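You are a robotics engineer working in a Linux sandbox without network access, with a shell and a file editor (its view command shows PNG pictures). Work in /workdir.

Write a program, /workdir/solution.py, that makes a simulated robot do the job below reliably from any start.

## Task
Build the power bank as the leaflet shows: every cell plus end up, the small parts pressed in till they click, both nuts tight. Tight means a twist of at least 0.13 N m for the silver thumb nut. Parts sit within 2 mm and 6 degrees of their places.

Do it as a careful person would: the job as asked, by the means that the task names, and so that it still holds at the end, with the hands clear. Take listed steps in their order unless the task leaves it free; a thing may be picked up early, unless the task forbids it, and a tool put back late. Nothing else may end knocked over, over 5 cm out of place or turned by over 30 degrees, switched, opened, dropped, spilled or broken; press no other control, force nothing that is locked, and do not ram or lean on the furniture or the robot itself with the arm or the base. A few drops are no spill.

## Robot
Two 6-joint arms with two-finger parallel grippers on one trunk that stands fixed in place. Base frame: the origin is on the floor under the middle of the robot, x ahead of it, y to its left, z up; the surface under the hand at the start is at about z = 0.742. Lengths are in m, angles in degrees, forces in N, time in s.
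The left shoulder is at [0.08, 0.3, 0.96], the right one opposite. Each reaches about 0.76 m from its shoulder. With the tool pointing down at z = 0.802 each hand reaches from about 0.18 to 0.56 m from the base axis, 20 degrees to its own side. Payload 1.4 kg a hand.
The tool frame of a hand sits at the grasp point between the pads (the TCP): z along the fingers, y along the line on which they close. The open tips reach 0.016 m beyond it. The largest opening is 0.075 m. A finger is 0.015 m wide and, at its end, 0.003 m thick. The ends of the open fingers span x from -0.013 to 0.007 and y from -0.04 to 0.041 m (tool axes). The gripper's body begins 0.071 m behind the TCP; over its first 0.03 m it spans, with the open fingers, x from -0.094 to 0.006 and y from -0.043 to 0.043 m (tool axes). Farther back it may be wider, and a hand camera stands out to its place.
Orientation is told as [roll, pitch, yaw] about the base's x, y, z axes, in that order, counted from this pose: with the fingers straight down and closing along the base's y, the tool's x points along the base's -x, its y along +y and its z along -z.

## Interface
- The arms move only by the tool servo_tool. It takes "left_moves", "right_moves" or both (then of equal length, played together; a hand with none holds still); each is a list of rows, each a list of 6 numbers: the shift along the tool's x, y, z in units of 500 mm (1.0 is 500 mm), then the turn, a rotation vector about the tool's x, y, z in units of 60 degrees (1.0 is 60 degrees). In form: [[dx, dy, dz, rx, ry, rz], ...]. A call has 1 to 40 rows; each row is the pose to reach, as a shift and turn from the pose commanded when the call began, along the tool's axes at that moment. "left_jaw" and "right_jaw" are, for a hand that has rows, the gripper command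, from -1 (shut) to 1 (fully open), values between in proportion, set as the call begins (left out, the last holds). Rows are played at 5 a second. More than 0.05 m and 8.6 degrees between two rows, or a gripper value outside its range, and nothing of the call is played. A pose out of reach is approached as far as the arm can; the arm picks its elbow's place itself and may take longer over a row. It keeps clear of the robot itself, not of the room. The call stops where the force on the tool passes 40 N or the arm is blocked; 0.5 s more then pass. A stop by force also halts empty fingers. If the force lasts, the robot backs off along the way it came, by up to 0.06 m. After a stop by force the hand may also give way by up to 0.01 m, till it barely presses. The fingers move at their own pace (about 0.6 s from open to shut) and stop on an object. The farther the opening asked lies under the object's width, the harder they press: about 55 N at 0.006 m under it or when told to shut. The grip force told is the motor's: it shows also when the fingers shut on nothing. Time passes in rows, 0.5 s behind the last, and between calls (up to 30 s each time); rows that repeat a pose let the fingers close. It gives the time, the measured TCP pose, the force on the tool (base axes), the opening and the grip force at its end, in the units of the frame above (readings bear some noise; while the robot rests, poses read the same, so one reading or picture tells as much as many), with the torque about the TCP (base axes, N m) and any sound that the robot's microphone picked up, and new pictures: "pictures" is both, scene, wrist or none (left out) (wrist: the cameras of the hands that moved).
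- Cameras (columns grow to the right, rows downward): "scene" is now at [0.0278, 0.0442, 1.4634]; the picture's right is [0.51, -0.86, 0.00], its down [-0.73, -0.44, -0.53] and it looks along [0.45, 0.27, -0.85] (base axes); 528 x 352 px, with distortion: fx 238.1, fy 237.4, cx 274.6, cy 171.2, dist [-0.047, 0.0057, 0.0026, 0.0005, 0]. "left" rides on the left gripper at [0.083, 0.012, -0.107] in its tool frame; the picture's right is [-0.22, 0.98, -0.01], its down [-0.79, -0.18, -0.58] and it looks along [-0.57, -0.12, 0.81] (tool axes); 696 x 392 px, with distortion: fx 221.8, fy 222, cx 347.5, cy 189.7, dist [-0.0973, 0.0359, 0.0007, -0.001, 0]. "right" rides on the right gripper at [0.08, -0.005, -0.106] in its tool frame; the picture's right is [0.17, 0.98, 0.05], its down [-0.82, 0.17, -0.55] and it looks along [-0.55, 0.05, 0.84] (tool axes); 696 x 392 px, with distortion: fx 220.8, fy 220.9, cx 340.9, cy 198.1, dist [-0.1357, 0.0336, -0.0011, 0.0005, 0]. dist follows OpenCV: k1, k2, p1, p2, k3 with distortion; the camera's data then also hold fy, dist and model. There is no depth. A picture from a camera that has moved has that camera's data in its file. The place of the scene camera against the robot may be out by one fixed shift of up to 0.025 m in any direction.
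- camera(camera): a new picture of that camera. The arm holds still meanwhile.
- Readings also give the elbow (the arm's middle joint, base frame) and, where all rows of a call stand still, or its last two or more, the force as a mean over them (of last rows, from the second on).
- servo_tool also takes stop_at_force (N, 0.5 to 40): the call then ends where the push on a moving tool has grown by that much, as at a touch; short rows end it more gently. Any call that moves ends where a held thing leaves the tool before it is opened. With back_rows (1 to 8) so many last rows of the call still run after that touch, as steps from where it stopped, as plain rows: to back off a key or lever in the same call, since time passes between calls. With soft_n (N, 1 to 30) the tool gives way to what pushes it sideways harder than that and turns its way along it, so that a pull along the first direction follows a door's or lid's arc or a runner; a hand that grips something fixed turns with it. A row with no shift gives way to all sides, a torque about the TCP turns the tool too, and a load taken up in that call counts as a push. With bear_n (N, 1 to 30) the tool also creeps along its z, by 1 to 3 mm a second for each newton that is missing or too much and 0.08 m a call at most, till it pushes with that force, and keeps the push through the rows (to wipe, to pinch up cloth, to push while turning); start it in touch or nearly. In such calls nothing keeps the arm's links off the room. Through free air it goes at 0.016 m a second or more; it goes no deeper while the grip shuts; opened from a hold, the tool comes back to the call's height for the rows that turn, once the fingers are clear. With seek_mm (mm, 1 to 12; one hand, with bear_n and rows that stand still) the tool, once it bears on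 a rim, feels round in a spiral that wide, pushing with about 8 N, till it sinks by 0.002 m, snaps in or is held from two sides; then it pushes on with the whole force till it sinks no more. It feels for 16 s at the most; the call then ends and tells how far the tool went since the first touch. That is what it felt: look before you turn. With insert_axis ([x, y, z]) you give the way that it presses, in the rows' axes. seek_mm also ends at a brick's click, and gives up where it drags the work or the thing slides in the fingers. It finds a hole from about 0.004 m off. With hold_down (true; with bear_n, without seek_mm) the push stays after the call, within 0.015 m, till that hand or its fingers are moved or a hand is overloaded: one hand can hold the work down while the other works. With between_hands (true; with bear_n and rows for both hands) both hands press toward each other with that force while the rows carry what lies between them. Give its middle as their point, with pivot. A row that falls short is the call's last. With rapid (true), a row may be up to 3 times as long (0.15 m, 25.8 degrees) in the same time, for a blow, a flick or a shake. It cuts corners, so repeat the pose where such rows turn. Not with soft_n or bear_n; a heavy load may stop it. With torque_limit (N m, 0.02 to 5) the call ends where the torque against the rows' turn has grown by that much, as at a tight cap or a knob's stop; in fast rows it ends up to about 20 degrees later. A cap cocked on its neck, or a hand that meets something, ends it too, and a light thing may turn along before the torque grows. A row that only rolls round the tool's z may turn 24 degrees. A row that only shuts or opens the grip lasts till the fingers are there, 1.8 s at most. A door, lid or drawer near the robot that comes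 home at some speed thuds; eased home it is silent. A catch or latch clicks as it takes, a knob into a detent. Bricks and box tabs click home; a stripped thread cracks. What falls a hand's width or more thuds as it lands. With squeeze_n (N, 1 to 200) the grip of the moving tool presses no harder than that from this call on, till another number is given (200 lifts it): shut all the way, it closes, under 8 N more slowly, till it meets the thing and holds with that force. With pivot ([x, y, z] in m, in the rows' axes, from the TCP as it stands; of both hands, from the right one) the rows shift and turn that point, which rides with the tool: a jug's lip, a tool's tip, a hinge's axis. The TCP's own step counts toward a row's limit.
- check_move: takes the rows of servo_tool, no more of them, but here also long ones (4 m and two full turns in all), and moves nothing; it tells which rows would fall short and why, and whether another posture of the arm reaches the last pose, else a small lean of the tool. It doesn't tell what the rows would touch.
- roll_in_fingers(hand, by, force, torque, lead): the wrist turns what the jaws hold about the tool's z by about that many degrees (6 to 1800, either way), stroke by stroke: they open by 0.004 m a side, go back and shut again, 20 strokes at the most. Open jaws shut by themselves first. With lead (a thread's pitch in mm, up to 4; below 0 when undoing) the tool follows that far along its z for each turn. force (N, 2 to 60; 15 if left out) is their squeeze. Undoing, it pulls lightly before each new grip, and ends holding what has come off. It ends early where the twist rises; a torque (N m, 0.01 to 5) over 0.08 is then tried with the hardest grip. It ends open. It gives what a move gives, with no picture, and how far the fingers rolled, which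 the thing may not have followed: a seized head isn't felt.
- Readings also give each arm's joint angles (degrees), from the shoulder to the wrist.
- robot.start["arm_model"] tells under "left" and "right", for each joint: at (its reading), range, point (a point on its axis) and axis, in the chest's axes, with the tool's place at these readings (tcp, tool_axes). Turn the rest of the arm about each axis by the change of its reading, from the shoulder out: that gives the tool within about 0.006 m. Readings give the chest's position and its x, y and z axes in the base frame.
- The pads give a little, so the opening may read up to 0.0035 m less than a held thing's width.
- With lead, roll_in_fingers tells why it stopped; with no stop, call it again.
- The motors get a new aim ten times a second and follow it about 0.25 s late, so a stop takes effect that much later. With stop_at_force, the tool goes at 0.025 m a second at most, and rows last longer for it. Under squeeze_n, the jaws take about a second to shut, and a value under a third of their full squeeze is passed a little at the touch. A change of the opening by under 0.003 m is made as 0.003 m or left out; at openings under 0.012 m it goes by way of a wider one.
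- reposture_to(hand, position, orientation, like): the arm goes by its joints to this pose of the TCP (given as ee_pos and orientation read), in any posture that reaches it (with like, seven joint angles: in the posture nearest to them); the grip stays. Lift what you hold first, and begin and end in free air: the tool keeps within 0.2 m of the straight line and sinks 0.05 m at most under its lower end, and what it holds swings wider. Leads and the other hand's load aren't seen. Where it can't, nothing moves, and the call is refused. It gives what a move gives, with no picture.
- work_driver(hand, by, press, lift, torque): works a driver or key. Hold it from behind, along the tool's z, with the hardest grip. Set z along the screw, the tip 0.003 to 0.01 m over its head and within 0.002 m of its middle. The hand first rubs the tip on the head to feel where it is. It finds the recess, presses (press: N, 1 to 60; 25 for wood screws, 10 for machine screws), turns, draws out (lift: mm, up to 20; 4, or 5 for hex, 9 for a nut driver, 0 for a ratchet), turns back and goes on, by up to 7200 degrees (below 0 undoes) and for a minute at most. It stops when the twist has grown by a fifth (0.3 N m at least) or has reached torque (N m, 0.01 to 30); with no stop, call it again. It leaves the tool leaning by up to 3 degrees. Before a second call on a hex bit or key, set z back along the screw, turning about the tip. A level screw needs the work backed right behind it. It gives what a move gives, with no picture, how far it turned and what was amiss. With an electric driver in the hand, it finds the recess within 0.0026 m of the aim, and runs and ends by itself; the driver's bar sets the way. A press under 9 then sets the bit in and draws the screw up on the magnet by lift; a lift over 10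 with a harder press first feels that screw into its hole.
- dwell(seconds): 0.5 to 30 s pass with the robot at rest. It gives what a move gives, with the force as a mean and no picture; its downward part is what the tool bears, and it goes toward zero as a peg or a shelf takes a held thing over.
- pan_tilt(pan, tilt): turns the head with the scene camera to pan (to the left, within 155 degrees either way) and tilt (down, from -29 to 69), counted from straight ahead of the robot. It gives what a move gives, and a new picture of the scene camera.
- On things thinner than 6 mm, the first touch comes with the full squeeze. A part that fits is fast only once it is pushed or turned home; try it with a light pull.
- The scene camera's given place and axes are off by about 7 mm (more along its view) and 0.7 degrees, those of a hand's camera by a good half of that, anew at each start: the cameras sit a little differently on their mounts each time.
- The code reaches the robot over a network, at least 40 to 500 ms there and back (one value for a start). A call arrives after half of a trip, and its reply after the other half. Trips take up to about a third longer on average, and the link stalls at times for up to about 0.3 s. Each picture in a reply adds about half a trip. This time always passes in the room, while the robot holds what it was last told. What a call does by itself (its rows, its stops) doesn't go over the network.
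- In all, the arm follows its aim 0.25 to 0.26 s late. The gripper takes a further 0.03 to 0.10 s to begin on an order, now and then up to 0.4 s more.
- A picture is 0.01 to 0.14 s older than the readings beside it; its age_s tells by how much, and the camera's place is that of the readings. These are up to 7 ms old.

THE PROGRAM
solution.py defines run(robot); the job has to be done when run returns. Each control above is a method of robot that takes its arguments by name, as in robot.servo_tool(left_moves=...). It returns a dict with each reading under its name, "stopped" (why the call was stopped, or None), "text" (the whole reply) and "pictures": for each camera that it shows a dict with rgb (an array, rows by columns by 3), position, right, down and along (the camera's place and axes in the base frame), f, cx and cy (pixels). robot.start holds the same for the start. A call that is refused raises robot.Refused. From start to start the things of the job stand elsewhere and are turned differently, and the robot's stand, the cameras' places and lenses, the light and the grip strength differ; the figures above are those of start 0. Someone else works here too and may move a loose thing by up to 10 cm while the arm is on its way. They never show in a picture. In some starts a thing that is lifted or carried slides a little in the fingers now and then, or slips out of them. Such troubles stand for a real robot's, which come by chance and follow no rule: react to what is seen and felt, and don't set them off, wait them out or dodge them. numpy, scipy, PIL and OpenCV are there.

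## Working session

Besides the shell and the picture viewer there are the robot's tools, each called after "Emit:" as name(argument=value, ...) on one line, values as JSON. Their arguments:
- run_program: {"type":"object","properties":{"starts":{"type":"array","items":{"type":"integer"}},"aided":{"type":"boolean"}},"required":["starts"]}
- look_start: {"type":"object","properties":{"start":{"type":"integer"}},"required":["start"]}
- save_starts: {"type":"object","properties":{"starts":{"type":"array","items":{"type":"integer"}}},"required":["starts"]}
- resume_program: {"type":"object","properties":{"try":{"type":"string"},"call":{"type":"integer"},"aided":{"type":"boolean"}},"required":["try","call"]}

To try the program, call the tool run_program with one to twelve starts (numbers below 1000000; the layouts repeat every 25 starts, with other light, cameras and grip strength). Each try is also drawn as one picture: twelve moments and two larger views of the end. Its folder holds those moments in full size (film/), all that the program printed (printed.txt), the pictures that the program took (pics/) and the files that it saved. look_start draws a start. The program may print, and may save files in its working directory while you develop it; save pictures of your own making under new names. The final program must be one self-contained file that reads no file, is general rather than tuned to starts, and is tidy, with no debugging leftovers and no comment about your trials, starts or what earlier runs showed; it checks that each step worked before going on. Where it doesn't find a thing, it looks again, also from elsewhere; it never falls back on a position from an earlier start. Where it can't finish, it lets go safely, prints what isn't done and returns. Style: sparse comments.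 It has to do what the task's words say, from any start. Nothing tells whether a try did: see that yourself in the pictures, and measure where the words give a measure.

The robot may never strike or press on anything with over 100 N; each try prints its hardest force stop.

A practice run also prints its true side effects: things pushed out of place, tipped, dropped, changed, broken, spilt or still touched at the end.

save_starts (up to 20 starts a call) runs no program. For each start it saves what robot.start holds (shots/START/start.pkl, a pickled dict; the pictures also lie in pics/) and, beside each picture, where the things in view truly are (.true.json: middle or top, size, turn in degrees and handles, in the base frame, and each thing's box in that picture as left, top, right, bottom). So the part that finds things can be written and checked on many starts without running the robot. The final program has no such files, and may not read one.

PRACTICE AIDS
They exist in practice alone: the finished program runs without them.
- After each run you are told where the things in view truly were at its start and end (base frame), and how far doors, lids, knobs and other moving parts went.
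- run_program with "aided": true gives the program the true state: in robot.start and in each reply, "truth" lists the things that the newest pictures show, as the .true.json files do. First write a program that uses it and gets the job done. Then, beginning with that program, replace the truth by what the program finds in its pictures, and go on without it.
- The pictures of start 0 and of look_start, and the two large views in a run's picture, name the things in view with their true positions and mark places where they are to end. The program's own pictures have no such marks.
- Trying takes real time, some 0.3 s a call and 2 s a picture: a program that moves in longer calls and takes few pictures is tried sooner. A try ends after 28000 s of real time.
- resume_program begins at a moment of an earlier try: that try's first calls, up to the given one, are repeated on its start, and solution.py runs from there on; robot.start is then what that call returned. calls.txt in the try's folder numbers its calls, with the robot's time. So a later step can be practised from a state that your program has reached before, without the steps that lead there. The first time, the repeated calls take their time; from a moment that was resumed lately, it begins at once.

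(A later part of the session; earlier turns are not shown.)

```bash
cd /workdir && cat src/25_fit.py src/30_scene.py
```

```text
# ---------------------------------------------------------------- fitting shapes to pictures

def nudges(twists):
    return pose(Rotation.from_rotvec(twists[:, 3:]).as_matrix(), twists[:, :3])


def blockers(view, thing, others):
    """The solids of all that may stand between the camera and the thing."""
    sight, planes = thing.middle - view.eye, [view.hands]
    for other in others:
        along = np.clip((other.middle - view.eye) @ sight / (sight @ sight), 0, 1)
        if other is not thing and norm(view.eye + along * sight - other.middle) < other.radius + along * thing.radius:
            planes.append(other.shape.planes(other.T) - [0, 0, 0, 0.3 * MM])
    return np.concatenate(planes)


def outline(view, thing, others):
    """The edge points that the view should show, in the thing's frame, with their directions and weights."""
    points, tangents, weights = thing.shape.edges_seen(thing.T, view.eye)
    world = apply(thing.T, points)
    k = (view.room(view.project(world)) > 2) & ~hidden(view.eye, world, blockers(view, thing, others))
    return points[k], tangents[k], weights[k]


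def across(view, T, points, tangents):
    uv = view.project(apply(T, points))
    along = unit(view.project(apply(T, points + 0.2 * MM * tangents)) - uv)
    return uv, along[..., ::-1] * [1, -1]


def edge_offsets(view, T, points, tangents, reach):
    """For each edge point: its pixel, the normal there, and how far along it the picture's edge lies."""
    uv, normals = across(view, T, points, tangents)
    along, steps = normals[:, ::-1] * [1, -1], np.arange(-reach - 1, reach + 1.1, 0.5)
    taps = uv[:, None, None] + steps[:, None, None] * normals[:, None, None] + [[-1], [0], [1]] * along[:, None, None]
    colours = sample(view.tone, taps, cv2.INTER_CUBIC)
    profile = colours.mean(2)
    slope = norm(profile[:, 2:] - profile[:, :-2])
    before, peak, after, steps = slope[:, :-2], slope[:, 1:-1], slope[:, 2:], steps[2:-2]
    contrast = peak / (profile[:, 2:-2].mean(2) + 0.25)
    valid = (peak > before) & (peak >= after) & (contrast > 0.03)
    valid &= peak > 0.7 * norm(colours[:, 2:-2, 2] - colours[:, 2:-2, 0])
    # A picture's edge belongs to the nearest of the shape's edges.
    apart = points - points[:, None]
    lengthwise = (apart * tangents[:, None]).sum(-1)
    gaps = uv @ normals.T - (uv * normals).sum(1)
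    beside = ((abs(uv @ along.T - (uv * along).sum(1)) < 2.5).T & (abs(normals @ normals.T) > 0.9)
              & (norm(apart) ** 2 - lengthwise ** 2 > (0.9 * MM) ** 2))
    left, right = (np.where(beside & (side * gaps.T > 0), side * gaps.T, 99).min(1, initial=99) for side in (-1, 1))
    merit = valid * contrast / (contrast + 0.1) * np.exp(-(steps / reach) ** 2)
    merit *= (steps > -left[:, None] / 2) & (steps < right[:, None] / 2)
    k = np.arange(len(uv)), merit.argmax(1)
    found = steps[k[1]] + 0.25 * (after[k] - before[k]) / np.maximum(2 * peak[k] - after[k] - before[k], 1e-6)
    sureness = (merit[k] > 0) * contrast[k] / (contrast[k] + 0.06)
    return uv, normals, np.where(merit[k] > 0, found, 0), sureness, np.clip(np.minimum(left, right) / 2 - 0.8, 0.05, 1)


def fit(things, views, others=(), reaches=(3, 2, 1.5), loose_views=False, rescale=False):
    """Moves the things, and the views if they are loose, within their doubt till the edges agree."""
    bodies = list(things) + (list(views) if loose_views else [])
    starts, size = [body.T for body in bodies], 6 * len(bodies)
    prior = linalg.block_diag(*[np.linalg.inv(body.cov) for body in bodies], 1e3 if rescale else 1e14)
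    for reach in reaches:
        groups = []
        for thing, view in itertools.product(things, views):
            points, tangents, weights = outline(view, thing, {*others, *things})
            if len(points) > 3:
                uv, normals, found, sureness, plain = edge_offsets(view, thing.T, points, tangents, reach)
                groups.append((thing, view, points / thing.shape.scale, uv + normals * found[:, None], normals,
                               weights * plain, sureness))
        for _ in range(3):
            H = prior.copy()
            g = prior @ np.r_[np.concatenate([offset(start, body.T) for start, body in zip(starts, bodies)]), 0]
            tally = {thing: np.array([0, 1e-9]) for thing in things}
            for thing, view, points, goals, normals, weights, sureness in groups:
                world = apply(thing.T, points * thing.shape.scale)
                error = ((view.project(world) - goals) * normals).sum(1)
                pull = (view.slopes(world, MM * np.eye(3)) @ normals[..., None])[..., 0] / MM
                J = np.zeros((len(error), size + 1))
                J[:, -1] = (pull * (world - thing.T[:3, 3])).sum(1)
                for body, sign in ((thing, 1), (view, -1))[:1 + loose_views]:
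                    own, k = sign * pull @ body.T[:3, :3], 6 * bodies.index(body)
                    J[:, k:k + 6] = np.c_[own, np.cross(apply(inv(body.T), world), own)]
                w = weights * sureness / (1 + (3 * error / reach) ** 2)
                w /= 0.25 ** 2 * (1 + w.sum() / 40)
                H, g = H + (J.T * w) @ J, g + (J.T * w) @ error
                tally[thing] += (weights * (sureness > 0) * (abs(error) < 0.8)).sum(), weights.sum()
            step = -np.linalg.solve(H, g)
            for body, twist in zip(bodies, step[:size].reshape(-1, 6)):
                body.T = body.T @ nudge(twist)
            for shape in {thing.shape for thing in things} if rescale else ():
                shape.scale *= 1 + step[-1]
    for k, thing in enumerate(things):
        thing.agreement, thing.seen = tally[thing][0] / tally[thing][1], tally[thing][1]
        thing.scatter = np.sqrt(np.diag(np.linalg.inv(H))[6 * k:6 * k + 6])


def likeness(thing, views, others):
    """A function that rates poses near the thing's present one by edges and colours."""
    sights = []
    for view in views:
        planes, spots = blockers(view, thing, others), {}
        for colour, points in thing.shape.spots_seen(thing.T, view.eye).items():
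            world = apply(thing.T, points)
            shown = (view.room(view.project(world)) > 0) & ~hidden(view.eye, world, planes)
            if shown.any():
                spots[colour] = points[shown]
        points, tangents, weights = outline(view, thing, others)
        few = np.s_[::len(points) // 90 + 1]
        sights.append((view, points[few], tangents[few], weights[few] ** 2, spots))

    def rate(poses, slack):
        edges, total, colours = np.zeros(len(poses)), 8.0, collections.defaultdict(list)
        for view, points, tangents, weights, spots in sights:
            uv, normals = across(view, poses, points, tangents)
            x, y = normals[..., 0], normals[..., 1]
            field = sample(view.edge_field(slack * view.lens.f[0] / norm(thing.middle - view.eye)), uv)
            edges += np.clip(field[..., 0] * (x * x - y * y) + field[..., 1] * 2 * x * y, 0, 1) @ weights
            total += weights.sum()
            for colour, points in spots.items():
                colours[colour].append(view.shows(colour, view.project(apply(poses, points))))
        shares = [(shown.sum(1) + 1) / (shown.shape[1] + 1.3) for shown in map(np.hstack, colours.values())] or [0]
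        return edges / total * (0.2 + 0.8 * np.prod(shares, axis=0) ** (1 / len(shares)))

    return rate


def search(thing, views, others=(), count=200):
    """Finds the best pose within the thing's doubt, from coarse to fine, and returns its rating."""
    rate, root = likeness(thing, views, others), np.linalg.cholesky(thing.cov)
    slack = max(norm(root[:3]).max(), 0.7 * thing.radius * norm(root[3:]).max())
    best, spread = np.zeros((1, 6)), 1.0
    while True:
        trials = np.r_[best, best[RANDOM.integers(len(best), size=count)] + spread * RANDOM.normal(size=(count, 6))]
        ratings = rate(thing.T @ nudges(trials @ root.T), 0.6 * slack * spread)
        best = trials[np.argsort(0.003 * norm(trials) ** 2 - ratings)[:count // 20]]
        spread *= 0.55
        if slack * spread < 0.3 * MM:
            break
    thing.T = thing.T @ nudge(root @ best[0])
    return rate(thing.T[None], 0)[0]


def best_views(views, thing, count):
    box = apply(thing.T, corners(*thing.shape.bounds()))
    worth = np.array([(view.room(view.project(box)) > 0).mean() ** 2 * view.lens.f[0] / norm(view.eye - thing.middle)
                      for view in views])
    ways, chosen = unit(np.array([view.eye for view in views]) - thing.middle), []
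    while len(chosen) < count and worth.max() > 0:
        chosen.append(views[worth.argmax()])
        worth = worth * np.minimum(norm(ways - ways[worth.argmax()]) / 0.6, 1) ** 0.3
    return chosen


# ---------------------------------------------------------------- finding things

def table_tilt(points):
    """The rotation that makes the flat patches near each other lie level."""
    steps = (points[:, None] - points).reshape(-1, 3)
    steps, slope = steps[(norm(steps) < 0.12) & (abs(steps[:, 2]) < 4 * MM)], np.zeros(2)
    for tolerance in np.geomspace(2 * MM, 0.4 * MM, 40):
        weighted = steps[:, :2] * np.exp(-((steps[:, 2] - steps[:, :2] @ slope) / tolerance) ** 2 / 2)[:, None]
        slope = np.linalg.solve(weighted.T @ steps[:, :2], weighted.T @ steps[:, 2])
    return Rotation.from_rotvec([-slope[1], slope[0], 0]).as_matrix()


def leaning_boards(points, level):
    """The leaflets, as solid slabs fitted to the landmarks above the table."""
    points, boards = points[points[:, 2] > level + 0.035], []
    while len(points) > 30 and len(boards) < 2:
        a, b, c = points[RANDOM.integers(len(points), size=(3, 400))]
        normals = unit(np.cross(b - a, c - a))
        near = (abs(points @ normals.T - (a * normals).sum(1)) < 3 * MM) & (abs(abs(normals[:, 2]) - 0.5) < 0.3)
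        on = near[:, near.sum(0).argmax()]
        if on.sum() < 25:
            break
        on &= norm(points - np.median(points[on], axis=0)) < 0.3
        middle = points[on].mean(0)
        normal = np.linalg.svd(points[on] - middle, full_matrices=False)[2][2]
        normal = normal * np.sign(normal[2])
        side = unit(np.cross(UP, normal))
        T = pose(np.c_[side, np.cross(normal, side), normal], middle)
        left, right = np.percentile((points[on] - middle) @ side, (0.5, 99.5)) / MM
        boards.append(Thing(Shape("leaflet").solid(-250, 0, right - left + 50, 440, ((left + right) / 2, 0)), T))
        points = points[boards[-1].shape.distance(T, points) > 0.03]
    return boards


def fence(shoulder, work):
    """A bound to the left of the shoulder and the work, short of the room's wall."""
    way = (work - shoulder)[:2]
    T = pose(rot(2, np.arctan2(way[1], way[0]) + np.arcsin(min(0.26 / norm(way), 1))), shoulder)
    return Thing(Shape("wall").solid(-300, 500, 1000, 200, (300, 320)), T)


class Mosaic:
    """How well the views agree on colours and edges, at each place over the table."""

    PITCH, BORDER = 2.5 * MM, 50

    def __init__(self, views, low, high):
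        self.views, self.maps = views, {}
        self.grid = np.stack(np.meshgrid(*(np.arange(a, b, self.PITCH) for a, b in zip(low, high))), -1)

    def blend(self, z, values, power):
        coarse = self.grid[::4, ::4] + 1.5 * self.PITCH
        points, votes, total = np.dstack([coarse, np.full(coarse.shape[:2], z)]), 0, 4.0
        for view in self.views:
            uv, weight = (cv2.resize(a.astype("f"), None, fx=4, fy=4)[:len(self.grid), :self.grid.shape[1]]
                          for a in (view.project(points), norm(points - view.eye) ** -power))
            weight = np.atleast_3d(weight * (view.room(uv) > 0))
            votes, total = votes + weight * np.atleast_3d(values(view, uv)), total + weight
        return votes / total

    def layer(self, cue, z):
        z = round(z / (4 * MM)) * 4 * MM
        if (cue, z) not in self.maps:
            if cue in COLOURS:
                layer = self.blend(z, lambda view, uv: view.shows(cue, uv), 2)[..., 0]
            else:
                tone = np.log(self.blend(z, lambda view, uv: sample(view.rgb, uv) / view.calibration.white.astype("f"), 4) + 0.2)
                slope = cv2.Scharr(tone, -1, 1, 0, scale=1 / 32) + 1j * cv2.Scharr(tone, -1, 0, 1, scale=1 / 32)
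                layer = (slope ** 2).sum(2) / ((abs(slope) ** 2).sum(2) + 0.002)
            self.maps[cue, z] = np.pad(layer, self.BORDER)
        return self.maps[cue, z]

    def at(self, cue, points):
        return sample(self.layer(cue, points[0, 2]), (points[:, :2] - self.grid[0, 0]) / self.PITCH + self.BORDER)

    def share(self, cue, points, weights=None):
        rows, columns = self.grid.shape[:2]
        cells = (points[:, :2] / self.PITCH).round().astype(int) + self.BORDER
        parts = (self.layer(cue, z)[v:v + rows, u:u + columns] for (u, v), z in zip(cells, points[:, 2]))
        return sum(parts if weights is None else map(np.multiply, parts, weights.tolist())).real / len(points)

    def candidates(self, shape, rests, count):
        """The likeliest poses of the shape, which lies as in one of the rests, turned about the vertical."""
        best, which, poses = np.zeros(self.grid.shape[:2], "f"), np.zeros(self.grid.shape[:2], int), []
        for rest in rests:
            spots = {colour: points for colour, points in shape.spots_seen(rest, rest[:3, 3] + UP).items() if colour != "dim"}
            edges, tangents, weights = shape.edges_seen(rest, rest[:3, 3] + 0.2 * UP)
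            few = np.s_[::len(edges) // 40 + 1]
            turns = 1 if shape.round and abs(rest[2, 2]) > 0.9 else 24 if Thing(shape, rest).radius < 0.03 else 60
            for angle in np.arange(turns if spots else 0) * 2 * np.pi / turns:
                T = spin(2, angle) @ rest
                shares = [self.share(colour, apply(T, points)) + 0.1 for colour, points in spots.items()]
                score = np.prod(shares, axis=0) ** (1 / len(shares)) - 0.1
                normals = tangents[few] @ T[:3, :3].T @ [1j, 1, 0]
                score *= 0.1 + np.maximum(self.share("edges", apply(T, edges[few]), normals ** 2 * weights[few] / weights.mean()), 0)
                which[score > best], best = len(poses), np.maximum(best, score)
                poses.append(T)
        v, u = np.nonzero((best == cv2.dilate(best, np.ones((9, 9)))) & (best > max(0.02, 0.2 * best.max())))
        cells = sorted(zip(v, u), key=best.__getitem__, reverse=True)[:count]
        return [Thing(shape, shift(*self.grid[cell]) @ poses[which[cell]], best[cell]) for cell in cells]


def resting(shape, R, z):
    box = corners(*shape.bounds()) @ R.T
    return pose(R, (*-box.mean(0)[:2], z - box[:, 2].min()))


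def merit(thing):
    return thing.rating * (1 if thing.upright else 0.9)


class Scene:
    """The table, the holder, the parts and what else stands about."""

    AREA = (0.1, -0.7), (0.85, 0.85)

    def __init__(self, views):
        self.views, self.shapes, self.things, self.risers = list(views), make_shapes(), [], []
        self.level, self.landmarks = rough_alignment(views), Landmarks()
        self.add_landmarks(views, UP, self.level + np.arange(-0.02, 0.036, 0.002))
        stand = about(np.array([0.5, 0, self.level]), table_tilt(self.landmarks.points))
        self.landmarks = Landmarks()
        for view in views:
            view.T, view.calibration.stand = stand @ view.T, stand
            view.mask_hand(2)
        self.add_landmarks(views, UP, self.level + np.arange(-0.02, 0.036, 0.002))
        facing = rot(2, -12 * DEG) @ rot(1, -55 * DEG) @ UP
        self.add_landmarks(views, facing, facing @ [0.75, 0, self.level] + np.arange(-0.15, 0.15, 0.003))
        self.boards = leaning_boards(self.landmarks.points, self.level)
        balance_white(views, self.level)

    def add_landmarks(self, views, normal, depths):
        for view in views:
            nearest = sorted(self.views, key=lambda other: norm(other.eye - view.eye))
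            self.landmarks.extend(view, nearest[1:11], normal, depths)
        for _ in range(2):
            self.landmarks.refine(self.views)

    def named(self, name):
        return [thing for thing in self.things if thing.shape.name == name]

    def loose(self, name=None):
        return [t for t in self.things if t.shape.name in ([name] if name else PARTS) and t not in self.stack]

    def clearance(self, balls, skip=(), table=True, room=0.03):
        if table:
            heights = balls @ [0, 0, 1, -1] - self.level
            low = balls[heights < room + 0.02]
            to_clutter = self.clutter.query(low[:, :3], distance_upper_bound=0.08)[0] - low[:, 3] - 0.01
            room = min(heights.min(), to_clutter.min(initial=room))
        for thing in self.things + self.boards + self.risers:
            near = balls[norm(balls[:, :3] - thing.middle) - balls[:, 3] < thing.radius + room]
            if len(near) and thing not in skip:
                room = min(room, (thing.shape.distance(thing.T, near[:, :3]) - near[:, 3]).min())
        return room

    def inside(self, points, skip):
        hit = np.zeros(points.shape[:-1], bool)
        for thing in {*self.things, *self.boards, *self.risers} - {skip}:
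            near = norm(points - thing.middle) < thing.radius
            hit[near] |= thing.shape.distance(thing.T, points[near]) < 0
        return hit

    def free_spots(self, thing):
        """Places on the bare table and on the risers where the thing may be set down."""
        room = max(thing.shape.bounds()[1, :2]) * 0.8
        cells = np.argwhere(self.bare[::8, ::8] > room) * 8 * Mosaic.PITCH
        places = [(*(self.AREA[0] + cell[::-1]), self.level) for cell in cells]
        places = [p for p in places if self.clearance(np.array([[*p, 0]]) + [0, 0, 0.01, 0], [thing], False, 1) > room + 0.015]
        places += [riser.T[:3, 3] for riser in self.risers if min(riser.radius / thing.radius, 1) > 0.3
                   and self.clearance(moved(riser.T, np.zeros((1, 4))), [thing, riser], False, 1) > 0.02]
        return pose(p=np.reshape(places, (-1, 3)))

    def map_table(self, mosaic):
        """Notes the bare table about the work, the risers, and where unknown things lie."""
        table, mat = (mosaic.share(colour, np.array([[0, 0, self.level]])) for colour in ("table", "mat"))
        bare = (table > 0.6).astype(np.uint8)
        cells = [(apply(thing.T, corners(*thing.shape.bounds()))[:, :2] - self.AREA[0]) / mosaic.PITCH for thing in self.things]
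        known = cv2.fillConvexPoly(0 * bare, cv2.convexHull(np.concatenate(cells).astype(np.int32)), 1)
        known = cv2.distanceTransform(1 - known, cv2.DIST_L2, 3) * mosaic.PITCH < 0.1
        self.bare = cv2.distanceTransform(bare * known, cv2.DIST_L2, 3) * mosaic.PITCH
        self.risers = [Thing(Shape("riser").solid(-9, 0, *1.15 * thing.shape.bounds()[1, :2] / MM), thing.T)
                       for thing in self.things if thing.T[2, 3] > self.level + 7 * MM and thing.shape.name in ON_RISERS]
        points = mosaic.grid[::4, ::4][cv2.blur(table + mat, (5, 5))[::4, ::4] < 0.25]
        points = np.c_[points, np.full(len(points), self.level + 0.01)]
        self.note_clutter(points[apply(inv(self.holder.T), points)[:, 0] > 0.25])

    def note_clutter(self, points):
        self.clutter = cKDTree(points[np.min([t.shape.distance(t.T, points) for t in self.things], axis=0) > 0.03])

    def move_stack(self, base, before):
        for thing in self.stack:
            if thing is not base:
                thing.T = base.T @ inv(before) @ thing.T

    def is_free(self, thing):
        """Whether the thing is clear of all that is known, and neither on nor under a loose part."""
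        room = max(min(np.subtract(*thing.shape.bounds()[::-1])) / 2 - 3 * MM, MM)
        column = thing.middle + np.arange(-20, 21, 2)[:, None] * MM * UP
        return (all(board.shape.distance(board.T, thing.middle) > -0.02 for board in self.boards)
                and all(other.shape.distance(other.T, column if other in self.loose() else thing.middle).min() > room
                        and norm(other.middle - thing.middle) > 8 * MM for other in self.things if other is not thing))

    def refine(self, thing, views, flat=3.0, height=2.5):
        search(thing.doubt(flat, height, 1, 7), views, self.things)
        fit([thing.doubt(3, height, 1, 4)], views, self.things)
        thing.rating = likeness(thing, views, self.things)(thing.T[None], 0)[0]
        return thing

    def identify(self, thing, views):
        """The best of all the ways in which the thing may lie about its place."""
        shape, found = thing.shape, [thing]
        jitter = pose(p=RANDOM.normal(0, [2 * MM + 0.05 * thing.radius] * 2 + [2 * MM], (40, 3)))
        floor = max(apply(thing.T, corners(*shape.bounds()))[:, 2].min(), self.level + MM)
        others = [other for other in self.things if other is not thing]
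        for R in shape.lies:
            turns = spin(2, np.arange(1 if shape.round and abs(R[2, 2]) > 0.9 else 18) * 20 * DEG)
            trials = [Thing(shape, T) for T in shift(*thing.middle[:2]) @ turns @ resting(shape, R, floor)]
            ratings = [likeness(trial, views[:3], others)(jitter @ trial.T, 1.5 * MM).max() for trial in trials]
            found += [self.refine(trials[k], views, 3 + 50 * thing.radius) for k in np.argsort(ratings)[-2:]]
        evidence = [(merit(t) - 0.2) * sum((outline(view, t, others)[2] ** 2).sum() for view in views) for t in found]
        trace(" lies", thing, [(round(t.T[2, 2]), round(100 * t.rating), round(e)) for t, e in zip(found, evidence)])
        return found[np.argmax(evidence)] if max(evidence) > 0 else max(found, key=merit)

    def open_share(self, thing, mosaic):
        """How much of what lies around the thing is table, mat, wood or something known."""
        ring, ways = apply(thing.T, thing.shape.balls()[:, :3]), compass(12)
        ring = (*thing.middle[:2], ring[:, 2].min()) + ways * (((ring - thing.middle) @ ways.T).max(0) + 8 * MM)[:, None]
        known = np.min([other.shape.distance(other.T, ring) for other in self.things], axis=0) < 6 * MM
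        return np.minimum(known + sum(mosaic.at(colour, ring) for colour in ("table", "mat", "wood")) / 0.7, 1).mean()

    def candidates(self, mosaic, name, wanted, any_lie):
        shape, on_stack = self.shapes[name], max(2 * t.middle[2] - t.T[2, 3] - self.level for t in self.stack[1:] or self.things[1:2]) / MM
        lifts = [11.5] if name in ON_RISERS else [0] if name in ("rack", "sleeve") else [1, 5]
        rests = [resting(shape, R, self.level + lift * MM) for R in shape.lies[:4 if any_lie else 1]
                 for lift in ({*lifts, 1, 5, 18, on_stack} if any_lie else lifts)]
        trials = [t for t in mosaic.candidates(shape, rests, 100) if norm(t.middle - self.holder.middle) < 0.65 and self.is_free(t)]
        scores, found = [thing.rating for thing in trials[:12]], []
        for thing, score in zip(trials, scores):
            trust, views = min(score / min(scores[:wanted]) + 0.2, 1), best_views(mosaic.views, thing, 7)
            if len(views) > 1 and trust > 0.7:
                self.refine(thing, views, 3 + 50 * thing.radius, 4 if any_lie else 2.5)
                found.append((thing, trust * min(self.open_share(thing, mosaic) + 0.15, 1)))
        found.sort(key=lambda item: -merit(item[0]) * item[1])
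        for thing, trust in found[:wanted + 1]:
            if any_lie or thing.radius < 0.025:
                thing = self.identify(thing, best_views(mosaic.views, thing, 7))
            thing.rating *= trust
            yield thing

    def missing(self):
        return {name: count - len(self.named(name)) for name, count in {"rack": 1, **PARTS}.items() if count > len(self.named(name))}

    def find_parts(self, mosaic, any_lie=False, least=0.25):
        """Adds the missing things that the mosaic's views show, and returns them."""
        known = len(self.things)
        for name, wanted in self.missing().items():
            found = sorted(self.candidates(mosaic, name, wanted, any_lie), key=merit, reverse=True)
            trace("found", [(t, round(100 * merit(t))) for t in found])
            for thing in found:
                if merit(thing) > least + 0.07 * (not thing.upright) and name in self.missing() and self.is_free(thing):
                    self.things.append(thing)
        return self.things[known:]

    def find_holder(self, mosaic):
        shape, best = self.shapes["holder in jig"], (0.3, None, None)
        rests = [shift(z=self.level + z) for z in np.arange(-12, 12, 4) * MM]
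        for trial, scale in itertools.product(mosaic.candidates(shape, rests, 3), (0.95 * MM, MM, 1.05 * MM)):
            shape.scale, thing = scale, Thing(shape, trial.T)
            views = best_views(mosaic.views, thing, 6)
            best = max(best, (search(thing.doubt(3, 4, 0.05, 4), views), thing, scale), key=lambda item: item[0])
        trace("holder", best)
        if best[1] is None:
            raise Trouble("the cell holder is not to be seen")
        _, both, shape.scale = best
        views = best_views(mosaic.views, both, 14)
        fit([both.doubt(3, 3, 0.05, 3)], views, (), (3, 2, 2, 1.5), rescale=True)
        for other in self.shapes.values():
            other.scale = shape.scale
        self.level = both.T[2, 3] - 7.5 * shape.scale
        self.holder, jig = (Thing(self.shapes[name], both.T).doubt(1, 0.2, 0.05, 1) for name in ("holder", "jig"))
        self.things, self.stack = [self.holder, jig], [self.holder]
        fit(self.things, views)
```

```bash
cd /workdir && cat src/02_calib.py src/10_view.py | head -190; cat dev/rv.py dev/ed.py dev/rec.py
```

```text
class Calibration:
    """Where a hand and its camera truly are for given joint readings."""

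    PLAY = DEG * np.array([0.12, 0.05, 0.05, 0.08, 0.1, 0.1])
    FLOOR = np.diag(np.repeat([0.3 * MM, 0.04 * DEG], 3) ** 2)

    def __init__(self, base, mount):
        self.base, self.given_mount = base, mount
        # Per joint: offset, sag per newton metre, backlash. Then the camera's place on its bracket.
        self.prior = DEG * np.r_[np.zeros(6), 0, 0.05, 0.05, 0.2, 0.3, 0.3, np.zeros(3), 0.1, 0.08, 0.05, np.zeros(6)]
        self.spread = np.r_[DEG * np.r_[np.full(6, 3.0), np.repeat([0.03, 0.2], 3), np.repeat([0.01, 0.1], 3)],
                            np.repeat([3.5 * MM, 0.25 * DEG], 3)]
        self.values, self.cov = self.prior.copy(), np.diag(self.spread ** 2)
        self.last_lesson, self.white, self.stand = np.zeros(6), np.full(3, 150.0), np.eye(4)

    @property
    def mount(self):
        return self.given_mount @ nudge(self.values[18:])

    def causes(self, q):
        load = gravity_torque(self.base, q + self.values[:6])
        return np.c_[np.eye(6), np.diag(load), np.diag(np.tanh(load / [1, 1, 1, 0.05, 0.05, 0.02]))]

    def error(self, q):
        return self.causes(q) @ self.values[:18]

    def camera(self, q):
        """The camera's pose, its derivative by the values, and its scatter."""
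        true = q + self.error(q)
        T = forward(self.base, true) @ self.mount
        J = np.kron(np.eye(2), T[:3, :3].T) @ jacobian(self.base, true, T[:3, 3])
        return self.stand @ T, np.c_[J @ self.causes(q), np.eye(6)], (J * self.PLAY ** 2) @ J.T + self.FLOOR


# ---------------------------------------------------------------- pictures

class Lens:
    def __init__(self, picture):
        self.f = np.array([picture["f"], picture.get("fy", picture["f"])])
        self.centre = np.array([picture["cx"], picture["cy"]])
        self.dist = [float(k) for k in picture.get("dist", np.zeros(5))]
        self.size = np.array(picture["rgb"].shape[1::-1])
        self.radii = np.linspace(1e-6, 4, 2000)
        self.bent = np.maximum.accumulate(self.radii * self.radial(self.radii ** 2))

    def limit(self):
        return min(self.radii[self.bent.argmax()], 3) ** 2

    def radial(self, rr):
        k1, k2, _, _, k3 = self.dist
        return 1 + rr * (k1 + rr * (k2 + rr * k3))

    def project(self, points):
        depth = np.maximum(points[..., 2], 1e-4)
        x, y = points[..., 0] / depth, points[..., 1] / depth
        rr = np.minimum(x * x + y * y, self.limit)
        gain, (p1, p2) = self.radial(rr), self.dist[2:4]
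        gain = gain + np.clip(2 * (p1 * y + p2 * x), -0.1, 0.1)
        uv = np.stack([x * gain + p2 * rr, y * gain + p1 * rr], -1) * self.f + self.centre
        return np.clip(uv, -9000, 9000)

    def rays(self, uv):
        aim = (uv - self.centre) / self.f
        for _ in range(4):
            r = norm(aim)[..., None] + 1e-9
            rays = np.concatenate([aim * np.interp(r, self.bent, self.radii) / r, np.ones_like(r)], -1)
            aim = aim + (uv - self.project(rays)) / self.f
        return rays


def camera_pose(picture):
    R = np.array([picture["right"], picture["down"], picture["along"]], float).T
    return pose(Rotation.from_matrix(R).as_matrix(), picture["position"])


def sample(image, uv, mode=cv2.INTER_LINEAR):
    flat = np.asarray(uv, np.float32).reshape(-1, 2)
    grid = np.zeros((len(flat) // 1024 + 1, 1024, 2), np.float32)
    grid.reshape(-1, 2)[:len(flat)] = flat
    values = cv2.remap(image, grid, None, mode, borderMode=cv2.BORDER_REPLICATE)
    return values.reshape((-1,) + image.shape[2:])[:len(flat)].reshape(uv.shape[:-1] + image.shape[2:])


# Ranges of hue, saturation and lightness, with the table as the measure of grey.
COLOURS = {"pink": (-25, 28, 0.22, 0.85, 0.3, 2), "green": (145, 197, 0.2, 0.8, 0.25, 2),
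           "teal": (195, 235, 0.3, 2, 0.05, 0.7), "mat": (200, 250, 0.3, 2, 0.5, 2), "blue": (205, 265, 0.3, 2, 0.15, 1),
           "yellow": (68, 100, 0.5, 4, 0.5, 3), "red": (10, 50, 0.62, 4, 0.25, 3), "wood": (40, 78, 0.25, 0.9, 0.35, 1.4),
           "black": (-90, 270, 0, 0.35, 0, 0.6), "dim": (-90, 270, 0, 0.35, 0, 1), "white": (-90, 270, 0, 0.25, 0.75, 9),
           "table": (-90, 270, 0, 0.18, 0.55, 1.6)}


class View:
    def __init__(self, picture, calibration=None, q=None, gap=0.0):
        self.rgb = np.ascontiguousarray(picture["rgb"], np.uint8)
        self.lens, self.calibration, self.q, self.gap = Lens(picture), calibration, q, gap
        self.T = calibration.camera(q)[0] if calibration else camera_pose(picture)
        self.hands = np.zeros((0, len(FACES), 4))
        self.mask_hand(9)

    @property
    def eye(self):
        return self.T[:3, 3]

    @property
    def tool(self):
        return self.T @ inv(self.calibration.mount)

    def mask_hand(self, margin=0):
        """Keeps for each pixel its distance from the own hand and from the picture's border."""
        free = np.zeros(self.rgb.shape[:2], np.uint8)
        free[1:-1, 1:-1] = 1
        for hull in hand_hulls(self.gap) if self.calibration else []:
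            dense = (hull[:, None, None] + hull[:, None] + hull).reshape(-1, 3) / 3
            outline = cv2.convexHull(self.project(apply(self.tool, dense)).round().astype(np.int32))
            cv2.fillConvexPoly(free, outline, 0)
            cv2.polylines(free, [outline], True, 0, 2 * margin + 1)
        self.free = np.minimum(cv2.distanceTransform(free, cv2.DIST_L2, 3), 255).astype(np.uint8)

    def project(self, points):
        return self.lens.project((points - self.eye) @ self.T[:3, :3])

    def rays(self, uv):
        return self.lens.rays(np.asarray(uv, float)) @ self.T[:3, :3].T

    def on_level(self, uv, z):
        rays = self.rays(uv)
        return self.eye + rays * ((z - self.eye[2]) / np.minimum(rays[..., 2], -1e-3))[..., None]

    def room(self, uv):
        return sample(self.free, uv, cv2.INTER_NEAREST)

    def grey(self, blur=0.6):
        return cv2.GaussianBlur(cv2.cvtColor(self.rgb, cv2.COLOR_RGB2GRAY).astype(np.float32), (0, 0), blur)

    def slopes(self, points, steps):
        """How far the pixels of the points move for each of the given small steps."""
        points = points[..., None, :]
        return self.project(points + steps / 2) - self.project(points - steps / 2)

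    @property
    @functools.lru_cache(12)
    def tone(self):
        return cv2.GaussianBlur(self.rgb / self.calibration.white.astype("f"), (0, 0), 0.5)

    def colours(self):
        red, green, blue = np.log(self.tone + 0.06).transpose(2, 0, 1)
        saturation, hue = cv2.cartToPolar(red - green, (red + green) / 2 - blue, angleInDegrees=True)
        values = np.dstack([(hue + 90) % 360 - 90, saturation, self.tone.max(2)])
        masks = {name: cv2.inRange(values, np.float32(span[::2]), np.float32(span[1::2])) > 0
                 for name, span in COLOURS.items()}
        masks["white"] &= cv2.morphologyEx(green, cv2.MORPH_TOPHAT, np.ones((45, 45))) > 0.12
        masks["dim"] &= cv2.morphologyEx(green, cv2.MORPH_BLACKHAT, np.ones((15, 15))) > 0.25
        return sum(mask.astype(np.uint16) << k for k, mask in enumerate(masks.values()))

    def shows(self, colour, uv):
        return sample(self.colours, uv, cv2.INTER_NEAREST) >> list(COLOURS).index(colour) & 1

    def edge_field(self, blur):
        """Nearness to edges, as vectors of twice their angle."""
        return self.blurred_edges(2 ** int(np.clip(np.round(np.log2(blur + 0.1)), 0, 3)))

    @functools.lru_cache(20)
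    def blurred_edges(self, blur):
        if blur > 1:
            return cv2.GaussianBlur(self.blurred_edges(1), (0, 0), (blur ** 2 - 1) ** 0.5) * blur ** 0.85
        dx, dy = (cv2.Scharr(self.tone, cv2.CV_32F, a, 1 - a, scale=1 / 32) for a in (1, 0))
        field = np.dstack([cv2.transform(a, np.ones((1, 3))) for a in (dx * dx - dy * dy, 2 * dx * dy)])
        power, angle = cv2.cartToPolar(field[..., 0], field[..., 1])
        contrast = np.sqrt(power) / (cv2.transform(self.tone, np.ones((1, 3)) / 3) + 0.25)
        ridge = cv2.Canny(*(a.astype(np.int16) for a in cv2.polarToCart(5000 * np.sqrt(power), angle / 2)), 1, 1, L2gradient=True)
        plain = np.clip((contrast - 0.01 - 1.5 * np.median(contrast[::4, ::4])) / 0.06, 0, 1)
        field *= ((ridge > 0) * (self.free > 1) * plain / (power + 1e-9))[..., None]
        return cv2.GaussianBlur(field, (0, 0), 1) * 2.5


def balance_white(views, level):
    grid = np.array(list(itertools.product(np.arange(0.3, 0.65, 0.01), np.arange(-0.4, 0.55, 0.01), [level])))
    for calibration in {view.calibration for view in views}:
        pixels = [(view, view.project(grid)) for view in views if view.calibration is calibration]
        colours = np.concatenate([sample(view.rgb, uv[view.room(uv) > 0]) for view, uv in pixels]) + 1.0
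        grey = norm(unit(colours) - np.median(unit(colours), axis=0)) < 0.04
        calibration.white = np.median(colours[grey], axis=0)
"""offline replay of a logged try"""
import sys;sys.path.insert(0,'/workdir/dev')
from go import *
import tt
env.trace=lambda *a:None
def loud(*keys): env.trace=lambda *a:(not keys or a[0].strip() in keys) and print(*a)
class Try:
    def __init__(s,run):
        s.run=run if '_' in run else run.replace('.','_start');s.dir=f'/workdir/runs/{s.run}';L=load(s.dir,False)
        s.L={d['n']:d for d in L};s.marks=sorted(int(os.path.basename(f)[:-4]) for f in glob.glob(s.dir+'/st/*'));s._X=None
    def state(s,call):
        b=state(f'{s.dir}/st/{max([m for m in s.marks if m<=call] or s.marks[:1])}.pkl');return b
    def pics(s,a,z): return [n for n in range(a,z+1) if n in s.L and set(s.L[n]['pictures'])-{'scene'} and s.L[n]['call']=='camera']
    def view(s,b,n):
        d=s.L[n];a=next(a for a in b.arms if a.side in d['pictures']);p=dict(d['pictures'][a.side]);p['rgb']=cv2.imread(p['file'])[...,::-1].copy()
        for x in b.arms: x.read(d)
        a.view=None;a.picture=lambda:View(p,a.calibration,a.reading,a.gap);v=b.look(a);del a.picture;v.n,v.side=n,a.side;return v
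    def views(s,b,a,z): return [s.view(b,n) for n in s.pics(a,z)]
    def truth(s,key,a,z=None):
        """true things, as last seen in the calls a..z"""
        out=[]
        for n in range(a,(z or a)+1):
            for t in s.L.get(n,{}).get('truth') or []:
                if key in t['name']: out=[o for o in out if o['name']!=t['name'] or norm(np.subtract(o['centre'],t['centre']))>.008 and ('cell' in t['name'] or 'nut' in t['name'])]+[t]
        return out
    @property
    def X(s):
        if s._X is None:
            import io
            with contextlib.redirect_stdout(io.StringIO()): s._X=compare(s.state(0).scene,s.truth('',0,s.marks[0]))
        return s._X
    def where(s,t): return apply(s.X,t['centre'])
def label(im,t): cv2.putText(im,str(t),(2,11),0,.4,(0,255,255));return im
def crop(v,c,w=.1,px=220,aspect=.8,gamma=.7): return label(lookat(v,np.array(c),w,w*aspect,w/px,gamma)[0],f'{v.n}{v.side[0]}')
def out(ims,width=1400):
    os.system('rm -f /workdir/v/a.png');sheet(ims,'/workdir/v/a.png',width)
os.system('rm -f /workdir/v/a.png')
import glob
def sub(a,b,n=1):
    hits=[f for f in sorted(glob.glob('/workdir/src/*.py')) if a in open(f).read()]
    c=sum(open(f).read().count(a) for f in hits)
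    if c!=n and n: print('!! FOUND',c,'of',a[:70].replace('\n','|'));return
    for f in hits: s=open(f).read();open(f,'w').write(s.replace(a,b))
def span(a,b,new):
    """replaces from a up to (not including) b"""
    hits=[f for f in sorted(glob.glob('/workdir/src/*.py')) if a in open(f).read()]
    if len(hits)!=1 or open(hits[0]).read().count(a)!=1: print('!! SPAN',hits,a[:60]);return
    s=open(hits[0]).read();i=s.index(a);j=s.index(b,i+1) if b else len(s);open(hits[0],'w').write(s[:i]+new+s[j:])
import json,os
class Rec:
    """logs every call of the robot"""
    def __init__(s,robot):
        s._r=robot;s.start=robot.start;s.Refused=robot.Refused;s._f=open('log.jsonl','w');s.n=0;s.truth=robot.start.get('truth');s.tag=''
        s._note('start',{},robot.start)
    def _note(s,name,kw,r):
        d={k:v for k,v in r.items() if k not in('pictures','arm_model')};d.update(call=name,n=s.n,kw=kw,pics=list(r.get('pictures') or []),tag=s.tag)
        if r.get('truth'): s.truth=r['truth']
        if 'left_joint angles' in r and 'right_joint angles' in r: s.last=d
        s._f.write(json.dumps(d,default=lambda a:a.tolist())+'\n');s._f.flush()
    def __getattr__(s,name):
        f=getattr(s._r,name)
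        def g(**kw):
            r=f(**kw);s.n+=1;s._note(name,kw,r);return r
        return g
    def tr(s,key):
        return ' '.join(f"[{' '.join(str(round(1000*x)) for x in t['centre'])} z{round(1000*t['foot_top_z'][0])}-{round(1000*t['foot_top_z'][1])} T{t['tilt']} y{t['yaw']:.0f}]" for t in s.truth or [] if key in t['name'])
```

```bash
cd /workdir && cat dev/en.py dev/fr.py dev/sm.py dev/tr.sh; sed -n 1,40p dev/env.py; ls runs | tail -12; df -h /workdir | tail -1; du -sh runs
```

```text
"""per attempt: estimated miss | true miss (mm), for parts with truth"""
from rv import *
KEY={v:k for k,v in NAMES.items()}
def true_miss(r,n,k,tool):
    st=STEPS[k];end=max(r.L)
    if st.name in('button','dome'): return ''
    T=r.truth(KEY[st.name],n);t=min(T,key=lambda t:norm(np.subtract(t['centre'],tool)));z=r.done.get(k)
    if not z: return '|?'
    f=min(r.truth(KEY[st.name],z),key=lambda x:norm((r.where(x)-r.seats[k])[:2]));d=rot(2,-r.yaw)@np.subtract(t['centre'],f['centre'])/MM
    return f"|{d[0]:.0f},{d[1]:.0f},{d[2]:.0f}"+(f"T{t['tilt']}" if t['tilt']>3 else '')
def report(run,steps=range(18),least=0):
    r=Try(run);L=[l.split() for l in open(r.dir+'/trace.txt') if l[:1].isdigit()];r.done={};b=r.state(10**6);r.yaw=heading(b.scene.holder.T)
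    r.seats={k:t.middle for k,t in enumerate(b.scene.stack[1:])}
    for w in L[::-1]:
        if w[1]=='ADV': r.done[int(w[2])-1]=int(w[0])
    O=collections.defaultdict(list);k=-1
    for w in L:
        n=int(w[0]);l=' '.join(w)
        if w[1]=='ADV': k=int(w[2])
        if k not in steps: continue
        if w[1]=='depth': e=np.array(l.split('[')[1].split(']')[0].split(),float);O[k].append(f"({e[0]:.1f},{e[1]:.1f},{e[2]:.1f}{true_miss(r,n,k,r.seats.get(k,b.scene.holder.middle)+(.03*UP if k<8 else 0))})".replace('0.','.').replace('-0','0'))
        elif w[1]=='gauge' and 'None' not in l: O[k].append(f'g{n}')
        elif w[1]=='press': O[k].append('p'+w[2]+'!'*('snap' in l))
        elif w[1]=='inspect': e=np.array(l.split('[')[1].split(']')[0].split(),float);O[k].append(f'I{n}[{norm(e[:2]):.1f},{e[2]:.1f},{norm(e[3:5]):.0f}d,{w[-2]}]')
        elif w[1] in('plan','TROUBLE'): O[k].append(w[1][0].upper()+str(n)+(f'{w[-3][0]}L{w[-1]}' if w[1]=='plan' else ''))
    for k,o in O.items():
        if sum(x[0]=='g' for x in o)-len(STEPS[k].mouths)>=least: print(run,k,*o)
if __name__=='__main__':
    for run in sys.argv[3:]: report(run,eval(sys.argv[1]),int(sys.argv[2]))
"""joint aims and readings of a logged try"""
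from rv import *
def moves(run):
    r=Try(run);b=r.state(0);out={a.side:[] for a in b.arms};cmd={};last={}
    for a in b.arms: a.read(r.L[0]);cmd[a.side]=a.read_pose;last[a.side]=a.reading
    for n,d in r.L.items():
        for a in b.arms:
            s=a.side;rows=d['kw'].get(s+'_moves')
            if rows:
                A=inverse(a.base,cmd[s]@nudges(np.array([[0]*6]+rows)*np.repeat([.5,60*DEG],3)));cmd[s]=forward(a.base,A[-1]);a.read(d)
                bad=bool(d['stopped']) or 'out of reach' in d['text']
                if bad: cmd[s]=a.read_pose
                out[s].append(dict(n=n,A=A/DEG,q0=last[s]/DEG,q=a.reading/DEG,bad=bad,g=gravity_torque(a.base,a.reading),f=a.force,kw=d['kw'],p=a.read_pose[:3,3]));last[s]=a.reading
    return out
def shivered(m,j): 
    d=np.diff(m['A'][-14:,j]);return len(d)>12 and (d[1:]*d[:-1]<-.01).all()
import sys,glob,re,collections
for d in sorted(sum([glob.glob(f'/workdir/runs/{a}*') if '_' not in a else [f'/workdir/runs/{a}'] for a in sys.argv[1:]],[]),key=lambda d:(d[:18],len(d),d)):
    L=open(d+'/trace.txt').read().split('\n');S={};cur=None
    for l in L:
        w=l.split()
        if len(w)<2 or not w[0].isdigit(): continue
        if cur is not None: S[cur]['end']=int(w[0])
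        if w[1]=='ADV': cur=int(w[2]);S.setdefault(cur,dict(start=int(w[0]),end=int(w[0]),ev=[]));last=l
        elif cur is not None and w[1] in('TROUBLE','shunt','coax'): S[cur]['ev'].append((w[0],' '.join(w[2:] if w[1]=='TROUBLE' else w[1:3]).replace('the ','')[:34]))
    print(d.split('/')[-1],' '.join(str(s['end']-s['start']) for s in S.values()),'|',' '.join(last.split()[-4:]) if S else L[-5:])
    for k,s in S.items():
        C={}
        for n,e in s['ev']: C.setdefault(re.sub(r'\d+','',e),[]).append(n)
        if C: print('  ',k,'; '.join(f"{e} @{','.join(n[:3])}{'..x%d'%len(n) if len(n)>3 else ''}" for e,n in C.items()))
#!/bin/bash
# tr.sh run from to [exclude regex]
awk -v a=$2 -v b=$3 '$1>=a && $1<=b' /workdir/runs/$1/trace.txt | grep -Ev "${4:-^$}" | sed -E 's/ +/ /g; s/\[ /[/g; s/ \]/]/g; s/([0-9]\.[0-9])[0-9] /\1 /g; s/([0-9]\.[0-9])[0-9]\]/\1]/g; s/array//g; s/np.float64//g' | cut -c1-${W:-170}
import sys,glob,time,pickle,os
os.environ['OMP_NUM_THREADS']=os.environ['OPENBLAS_NUM_THREADS']='1'
sys.path.insert(0,'/workdir/dev');sys.path.insert(0,'/workdir')
def trace(*a): print(*a)
for _f in sorted(glob.glob('/workdir/src/*.py')): exec(compile(open(_f).read(),_f,'exec'))
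np.set_printoptions(precision=2,suppress=True,linewidth=200)
from data import load,gn,scatter
import lib0
def survey_views(run):
    L=load(run);cal={}
    for h in('left','right'):
        cal[h]=Calibration(lib0.BASE[h],inv(lib0.readT(h,L[0]))@camera_pose(L[0]['pictures'][h]))
    V=[View(d['pictures'][h],cal[h],lib0.readq(h,d),d[h+'_finger_gap']) for d in L[1:] for h in d['pictures'] if h!='scene']
    return L,cal,V
def dense(s):
    L,cal,V=survey_views(f'/workdir/runs/{s}');f=f'/workdir/runs/{s}/dense.pkl'
    if not os.path.exists(f):
        z=rough_alignment([v for v in V if v.eye[2]>0.95][::2])
        for v in V: v.T=v.calibration.camera(v.q)[0]
        M=Landmarks()
        for rnd in range(2):
            for i,v in enumerate(V[rnd::2]):
                O=sorted(V,key=lambda o:norm(o.eye-v.eye))[1:16]
                M.extend(v,O,UP,z+np.arange(-0.02,0.03,0.002))
                if rnd:
                    n=rot(2,-6*DEG)@rot(1,-58*DEG)@UP;M.extend(v,O,n,n@[0.72,0,z]+np.arange(-0.08,0.08,0.003))
            M.refine(V);M.refine(V)
        pickle.dump(([v.T for v in V],{h:cal[h].values for h in cal}),open(f,'wb'))
    Ts,vals=pickle.load(open(f,'rb'))
    for v,T in zip(V,Ts): v.T=T
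    for h in cal: cal[h].values=vals[h]
    return L,cal,V
def ortho(V,T,w,h,res,n=12,minc=0.4,gamma=1.0):
    """median picture of the plane z=0 of frame T; x right, y up"""
    gx,gy=np.meshgrid(np.arange(-w/2,w/2,res),np.arange(h/2,-h/2,-res));G=apply(T,np.stack([gx,gy,0*gx],-1));c=T[:3,3]
    sc=[(unit(v.eye-c)@T[:3,2])/norm(v.eye-c)*((v.room(v.project(G[::20,::20]))>0).mean()>0.9)*(unit(v.eye-c)@T[:3,2]>minc) for v in V]
    S=[]
    for i in np.argsort(sc)[::-1][:n]:
        if sc[i]<=0 and S: break
        v=V[i];uv=v.project(G);a=sample(v.rgb,uv,cv2.INTER_CUBIC).astype('f')*(150/np.median(v.rgb[v.free>0][::20],0));a[v.room(uv)==0]=np.nan;S.append(a)
038_start8
039_start8
040_start8
041_start8
042_start8
043_start1
043_start2
043_start4
043_start7
044_start4
index.txt
off
/dev/vda        252G  6.0G   76G   8% /
4.1G	runs
```

```bash
cd /workdir && python dev/en.py "[9,10,11,13,16,17]" 0 043.1 043.2; python dev/sm.py 043; grep -n "ADV" runs/043_start2/trace.txt | tail -12
```

```text
043.1 9 P1595lL10 g1621 (-.3,-1.1,-1.3|0,-1,1) (-.3,-1.1,-1.3|0,-1,1) g1630 (-.2,-.1,-1.4|0,0,1) p8 p15 p21! I1649[0.0,-0.9,1d,0.38]
043.1 10 P1649lL30 g1671 (-.3,.5,-1.0|0,0,2) p8 p15! I1685[0.5,-0.1,0d,0.56]
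043.1 11 P1685lL0 g1702 (-.2,-.1,.3|1,-1,1) p8 p15 p21! I1723[0.6,-0.1,1d,0.55]
043.1 13 P1818lL5 g1829 (.0,-.8,-1.8|1,0,11) (.9,-.4,.4|2,0,13) g1838 (-.2,-1.7,-4.1|1,-1,8) I1858[0.9,1.2,0d,0.57]
043.1 16 P2473lL5 g2496 (-.0,-.3,-.9) (-.5,-.9,.0) g2510 (.1,-.5,-.3) (.2,-.2,-.5) g2528 (.2,.6,-1.1) (1.2,-.6,-.7) g2537 (-.0,.5,.0) (-.6,.5,.1) g2553 (-.5,.4,-.6) (.3,.9,-.3) g2566 (-.1,.3,-.6) (-.2,.9,-.7) g2576 (-.1,.7,-.9) (-.2,.5,-.5) g2587 (.2,.1,-.3) (-.1,.3,-.3) P2613lL0 g2635 (.4,-1.0,-2.6) p8 p15 p21 p27 p33 I2654[0.9,4.1,1d,0.43] p8 p15 p21 p27 p33 I2671[3.7,5.8,3d,0.38] P2671lL5 g2685 (-.2,-.2,-.5) (-.9,-.8,.1) g2699 (-.6,.8,-.6) (-2.1,.1,-.3) g2709 (-.7,.6,-.9) (.6,-.7,-1.1) g2722 (-.0,-.2,-2.0) (.5,-1.6,-1.1) g2731 (-1.2,1.3,-3.1) p8 p15 p21 p27 p33 I2750[3.1,1.7,3d,0.39] P2750lL0 p8 p15 p21 p27 p33 I2772[0.6,1.1,1d,0.61] p8 p15 p21! I2787[1.0,-0.3,2d,0.53]
043.1 17 P2787lL45 T2804 P2819lL45 T2826 P2844lL45 P2868lL45 T2871 P2871lL55 T2878 P2898lL45 T2902 P2923lL35 g2939 (.6,.6,-2.5) p8 p15 p21 p27 p33 I2958[0.9,1.5,3d,0.5] p8 p15 p21 p27 p33 I2972[0.6,1.6,2d,0.56] P2972lL25 T2983 P3047lL10
043.2 9 P475rL35 g490 (-.8,.2,-.5|0,1,2) p8 p15! I504[0.5,-0.5,0d,0.3]
043.2 10 P504rL35 g519 (.8,.4,-.8|1,0,2) p8 p15 p21! I536[1.8,-0.4,3d,0.52]
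043.2 11 P536rL30 T540 P558rL30 g573 (-.2,.0,.2|3,1,3) p8 p15 p21 p27 p33 I594[1.3,0.8,1d,0.54] p8 p15 p21! I609[0.5,-1.9,1d,0.58]
043.2 13 P685NLNone P707lL10 g726 (-.1,-1.1,-3.0|-1,0,10) I740[1.6,1.2,1d,0.57]
043.2 16 P1086rL40 g1100 (.7,-.3,-.6) (1.4,-.6,-.5) g1112 (.2,.4,2.6) (-2.6,-1.0,.6) g1124 (.5,-1.1,2.5) (-2.1,-1.1,.6) g1136 (1.8,-.5,3.8) (-2.4,.1,.8) g1146 (.5,.1,2.2) (-1.7,-.8,.9) g1156 (1.6,-.4,3.4) (-1.4,-.1,.5) g1169 (1.2,-1.4,2.8) (-.9,-3.1,1.1) g1180 (.3,-.2,1.8) (-1.4,.9,.6) P1195rL35 g1213 (.8,-.1,.5) (.4,.3,-4.0) p8 p15 p21 p27 p33 I1241[0.3,1.1,2d,0.65] p8 p15 p21! I1256[0.1,-0.2,0d,0.17]
043.2 17 P1256lL20 g1273 (-.3,.0,-.3) (.2,-.3,-3.5) p8 p15 p21 p27 p33! I1295[1.6,0.5,6d,0.51]
043_start1 61 42 58 43 59 38 36 1006 207 54 36 38 95 40 371 244 314 280 | t 7816 cpu 451
   4 green cell slipped out of fingers @262
   7 shunt green @1270; green cell was not what it seemed @1300
   8 there is no room to set contact pl @1508; contact plate has moved @1536; contact plate is no longer where i @1540
   14 nut has moved @1981
   17 dome is no longer where it was @2804,2826,2878..x5; dome has moved @2871
043_start2 55 39 61 37 38 64 36 56 44 29 32 73 76 55 82 264 170 44 | t 3251 cpu 156
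   11 port block is no longer where it w @540
   13 shunt top @685
   15 nut is no longer where it was @943
043_start4 151 55 93 41 54 33 83 68 45 66 47 49 35 | t 2028 cpu 107
   3 stopped in row  (left hand): arm @346
   4 stopped in row  (left hand): arm @387
   5 stopped in row  (left hand): arm @441
   8 stopped in row  (left hand): arm  @644
   10 stopped in row  (left hand): arm  @750,753,756..x5
   12 stopped in row  (left hand): arm  @833,838,840..x8; sleeve is no longer where it was @836; stopped in row  (left hand): arm @858
043_start7 101 62 70 169 48 67 78 46 44 266 | t 2781 cpu 168
   1 pink cell slipped out of fingers @156
   3 shunt sleeve @278; shunt green @306; shunt pink @327
   9 charge board is no longer where it @745,773,800..x10
523:955 ADV 15 nut t 2408 cpu 135
526:963 ADV 15 nut t 2439 cpu 137
534:974 ADV 15 nut t 2471 cpu 138
554:1017 ADV 15 nut t 2550 cpu 141
577:1086 ADV 16 button t 2823 cpu 143
585:1095 ADV 16 button t 2845 cpu 144
641:1195 ADV 16 button t 3088 cpu 149
650:1207 ADV 16 button t 3110 cpu 150
666:1241 ADV 16 button t 3184 cpu 153
672:1256 ADV 16 button t 3220 cpu 154
673:1256 ADV 17 dome t 3220 cpu 154
680:1265 ADV 17 dome t 3251 cpu 156
```

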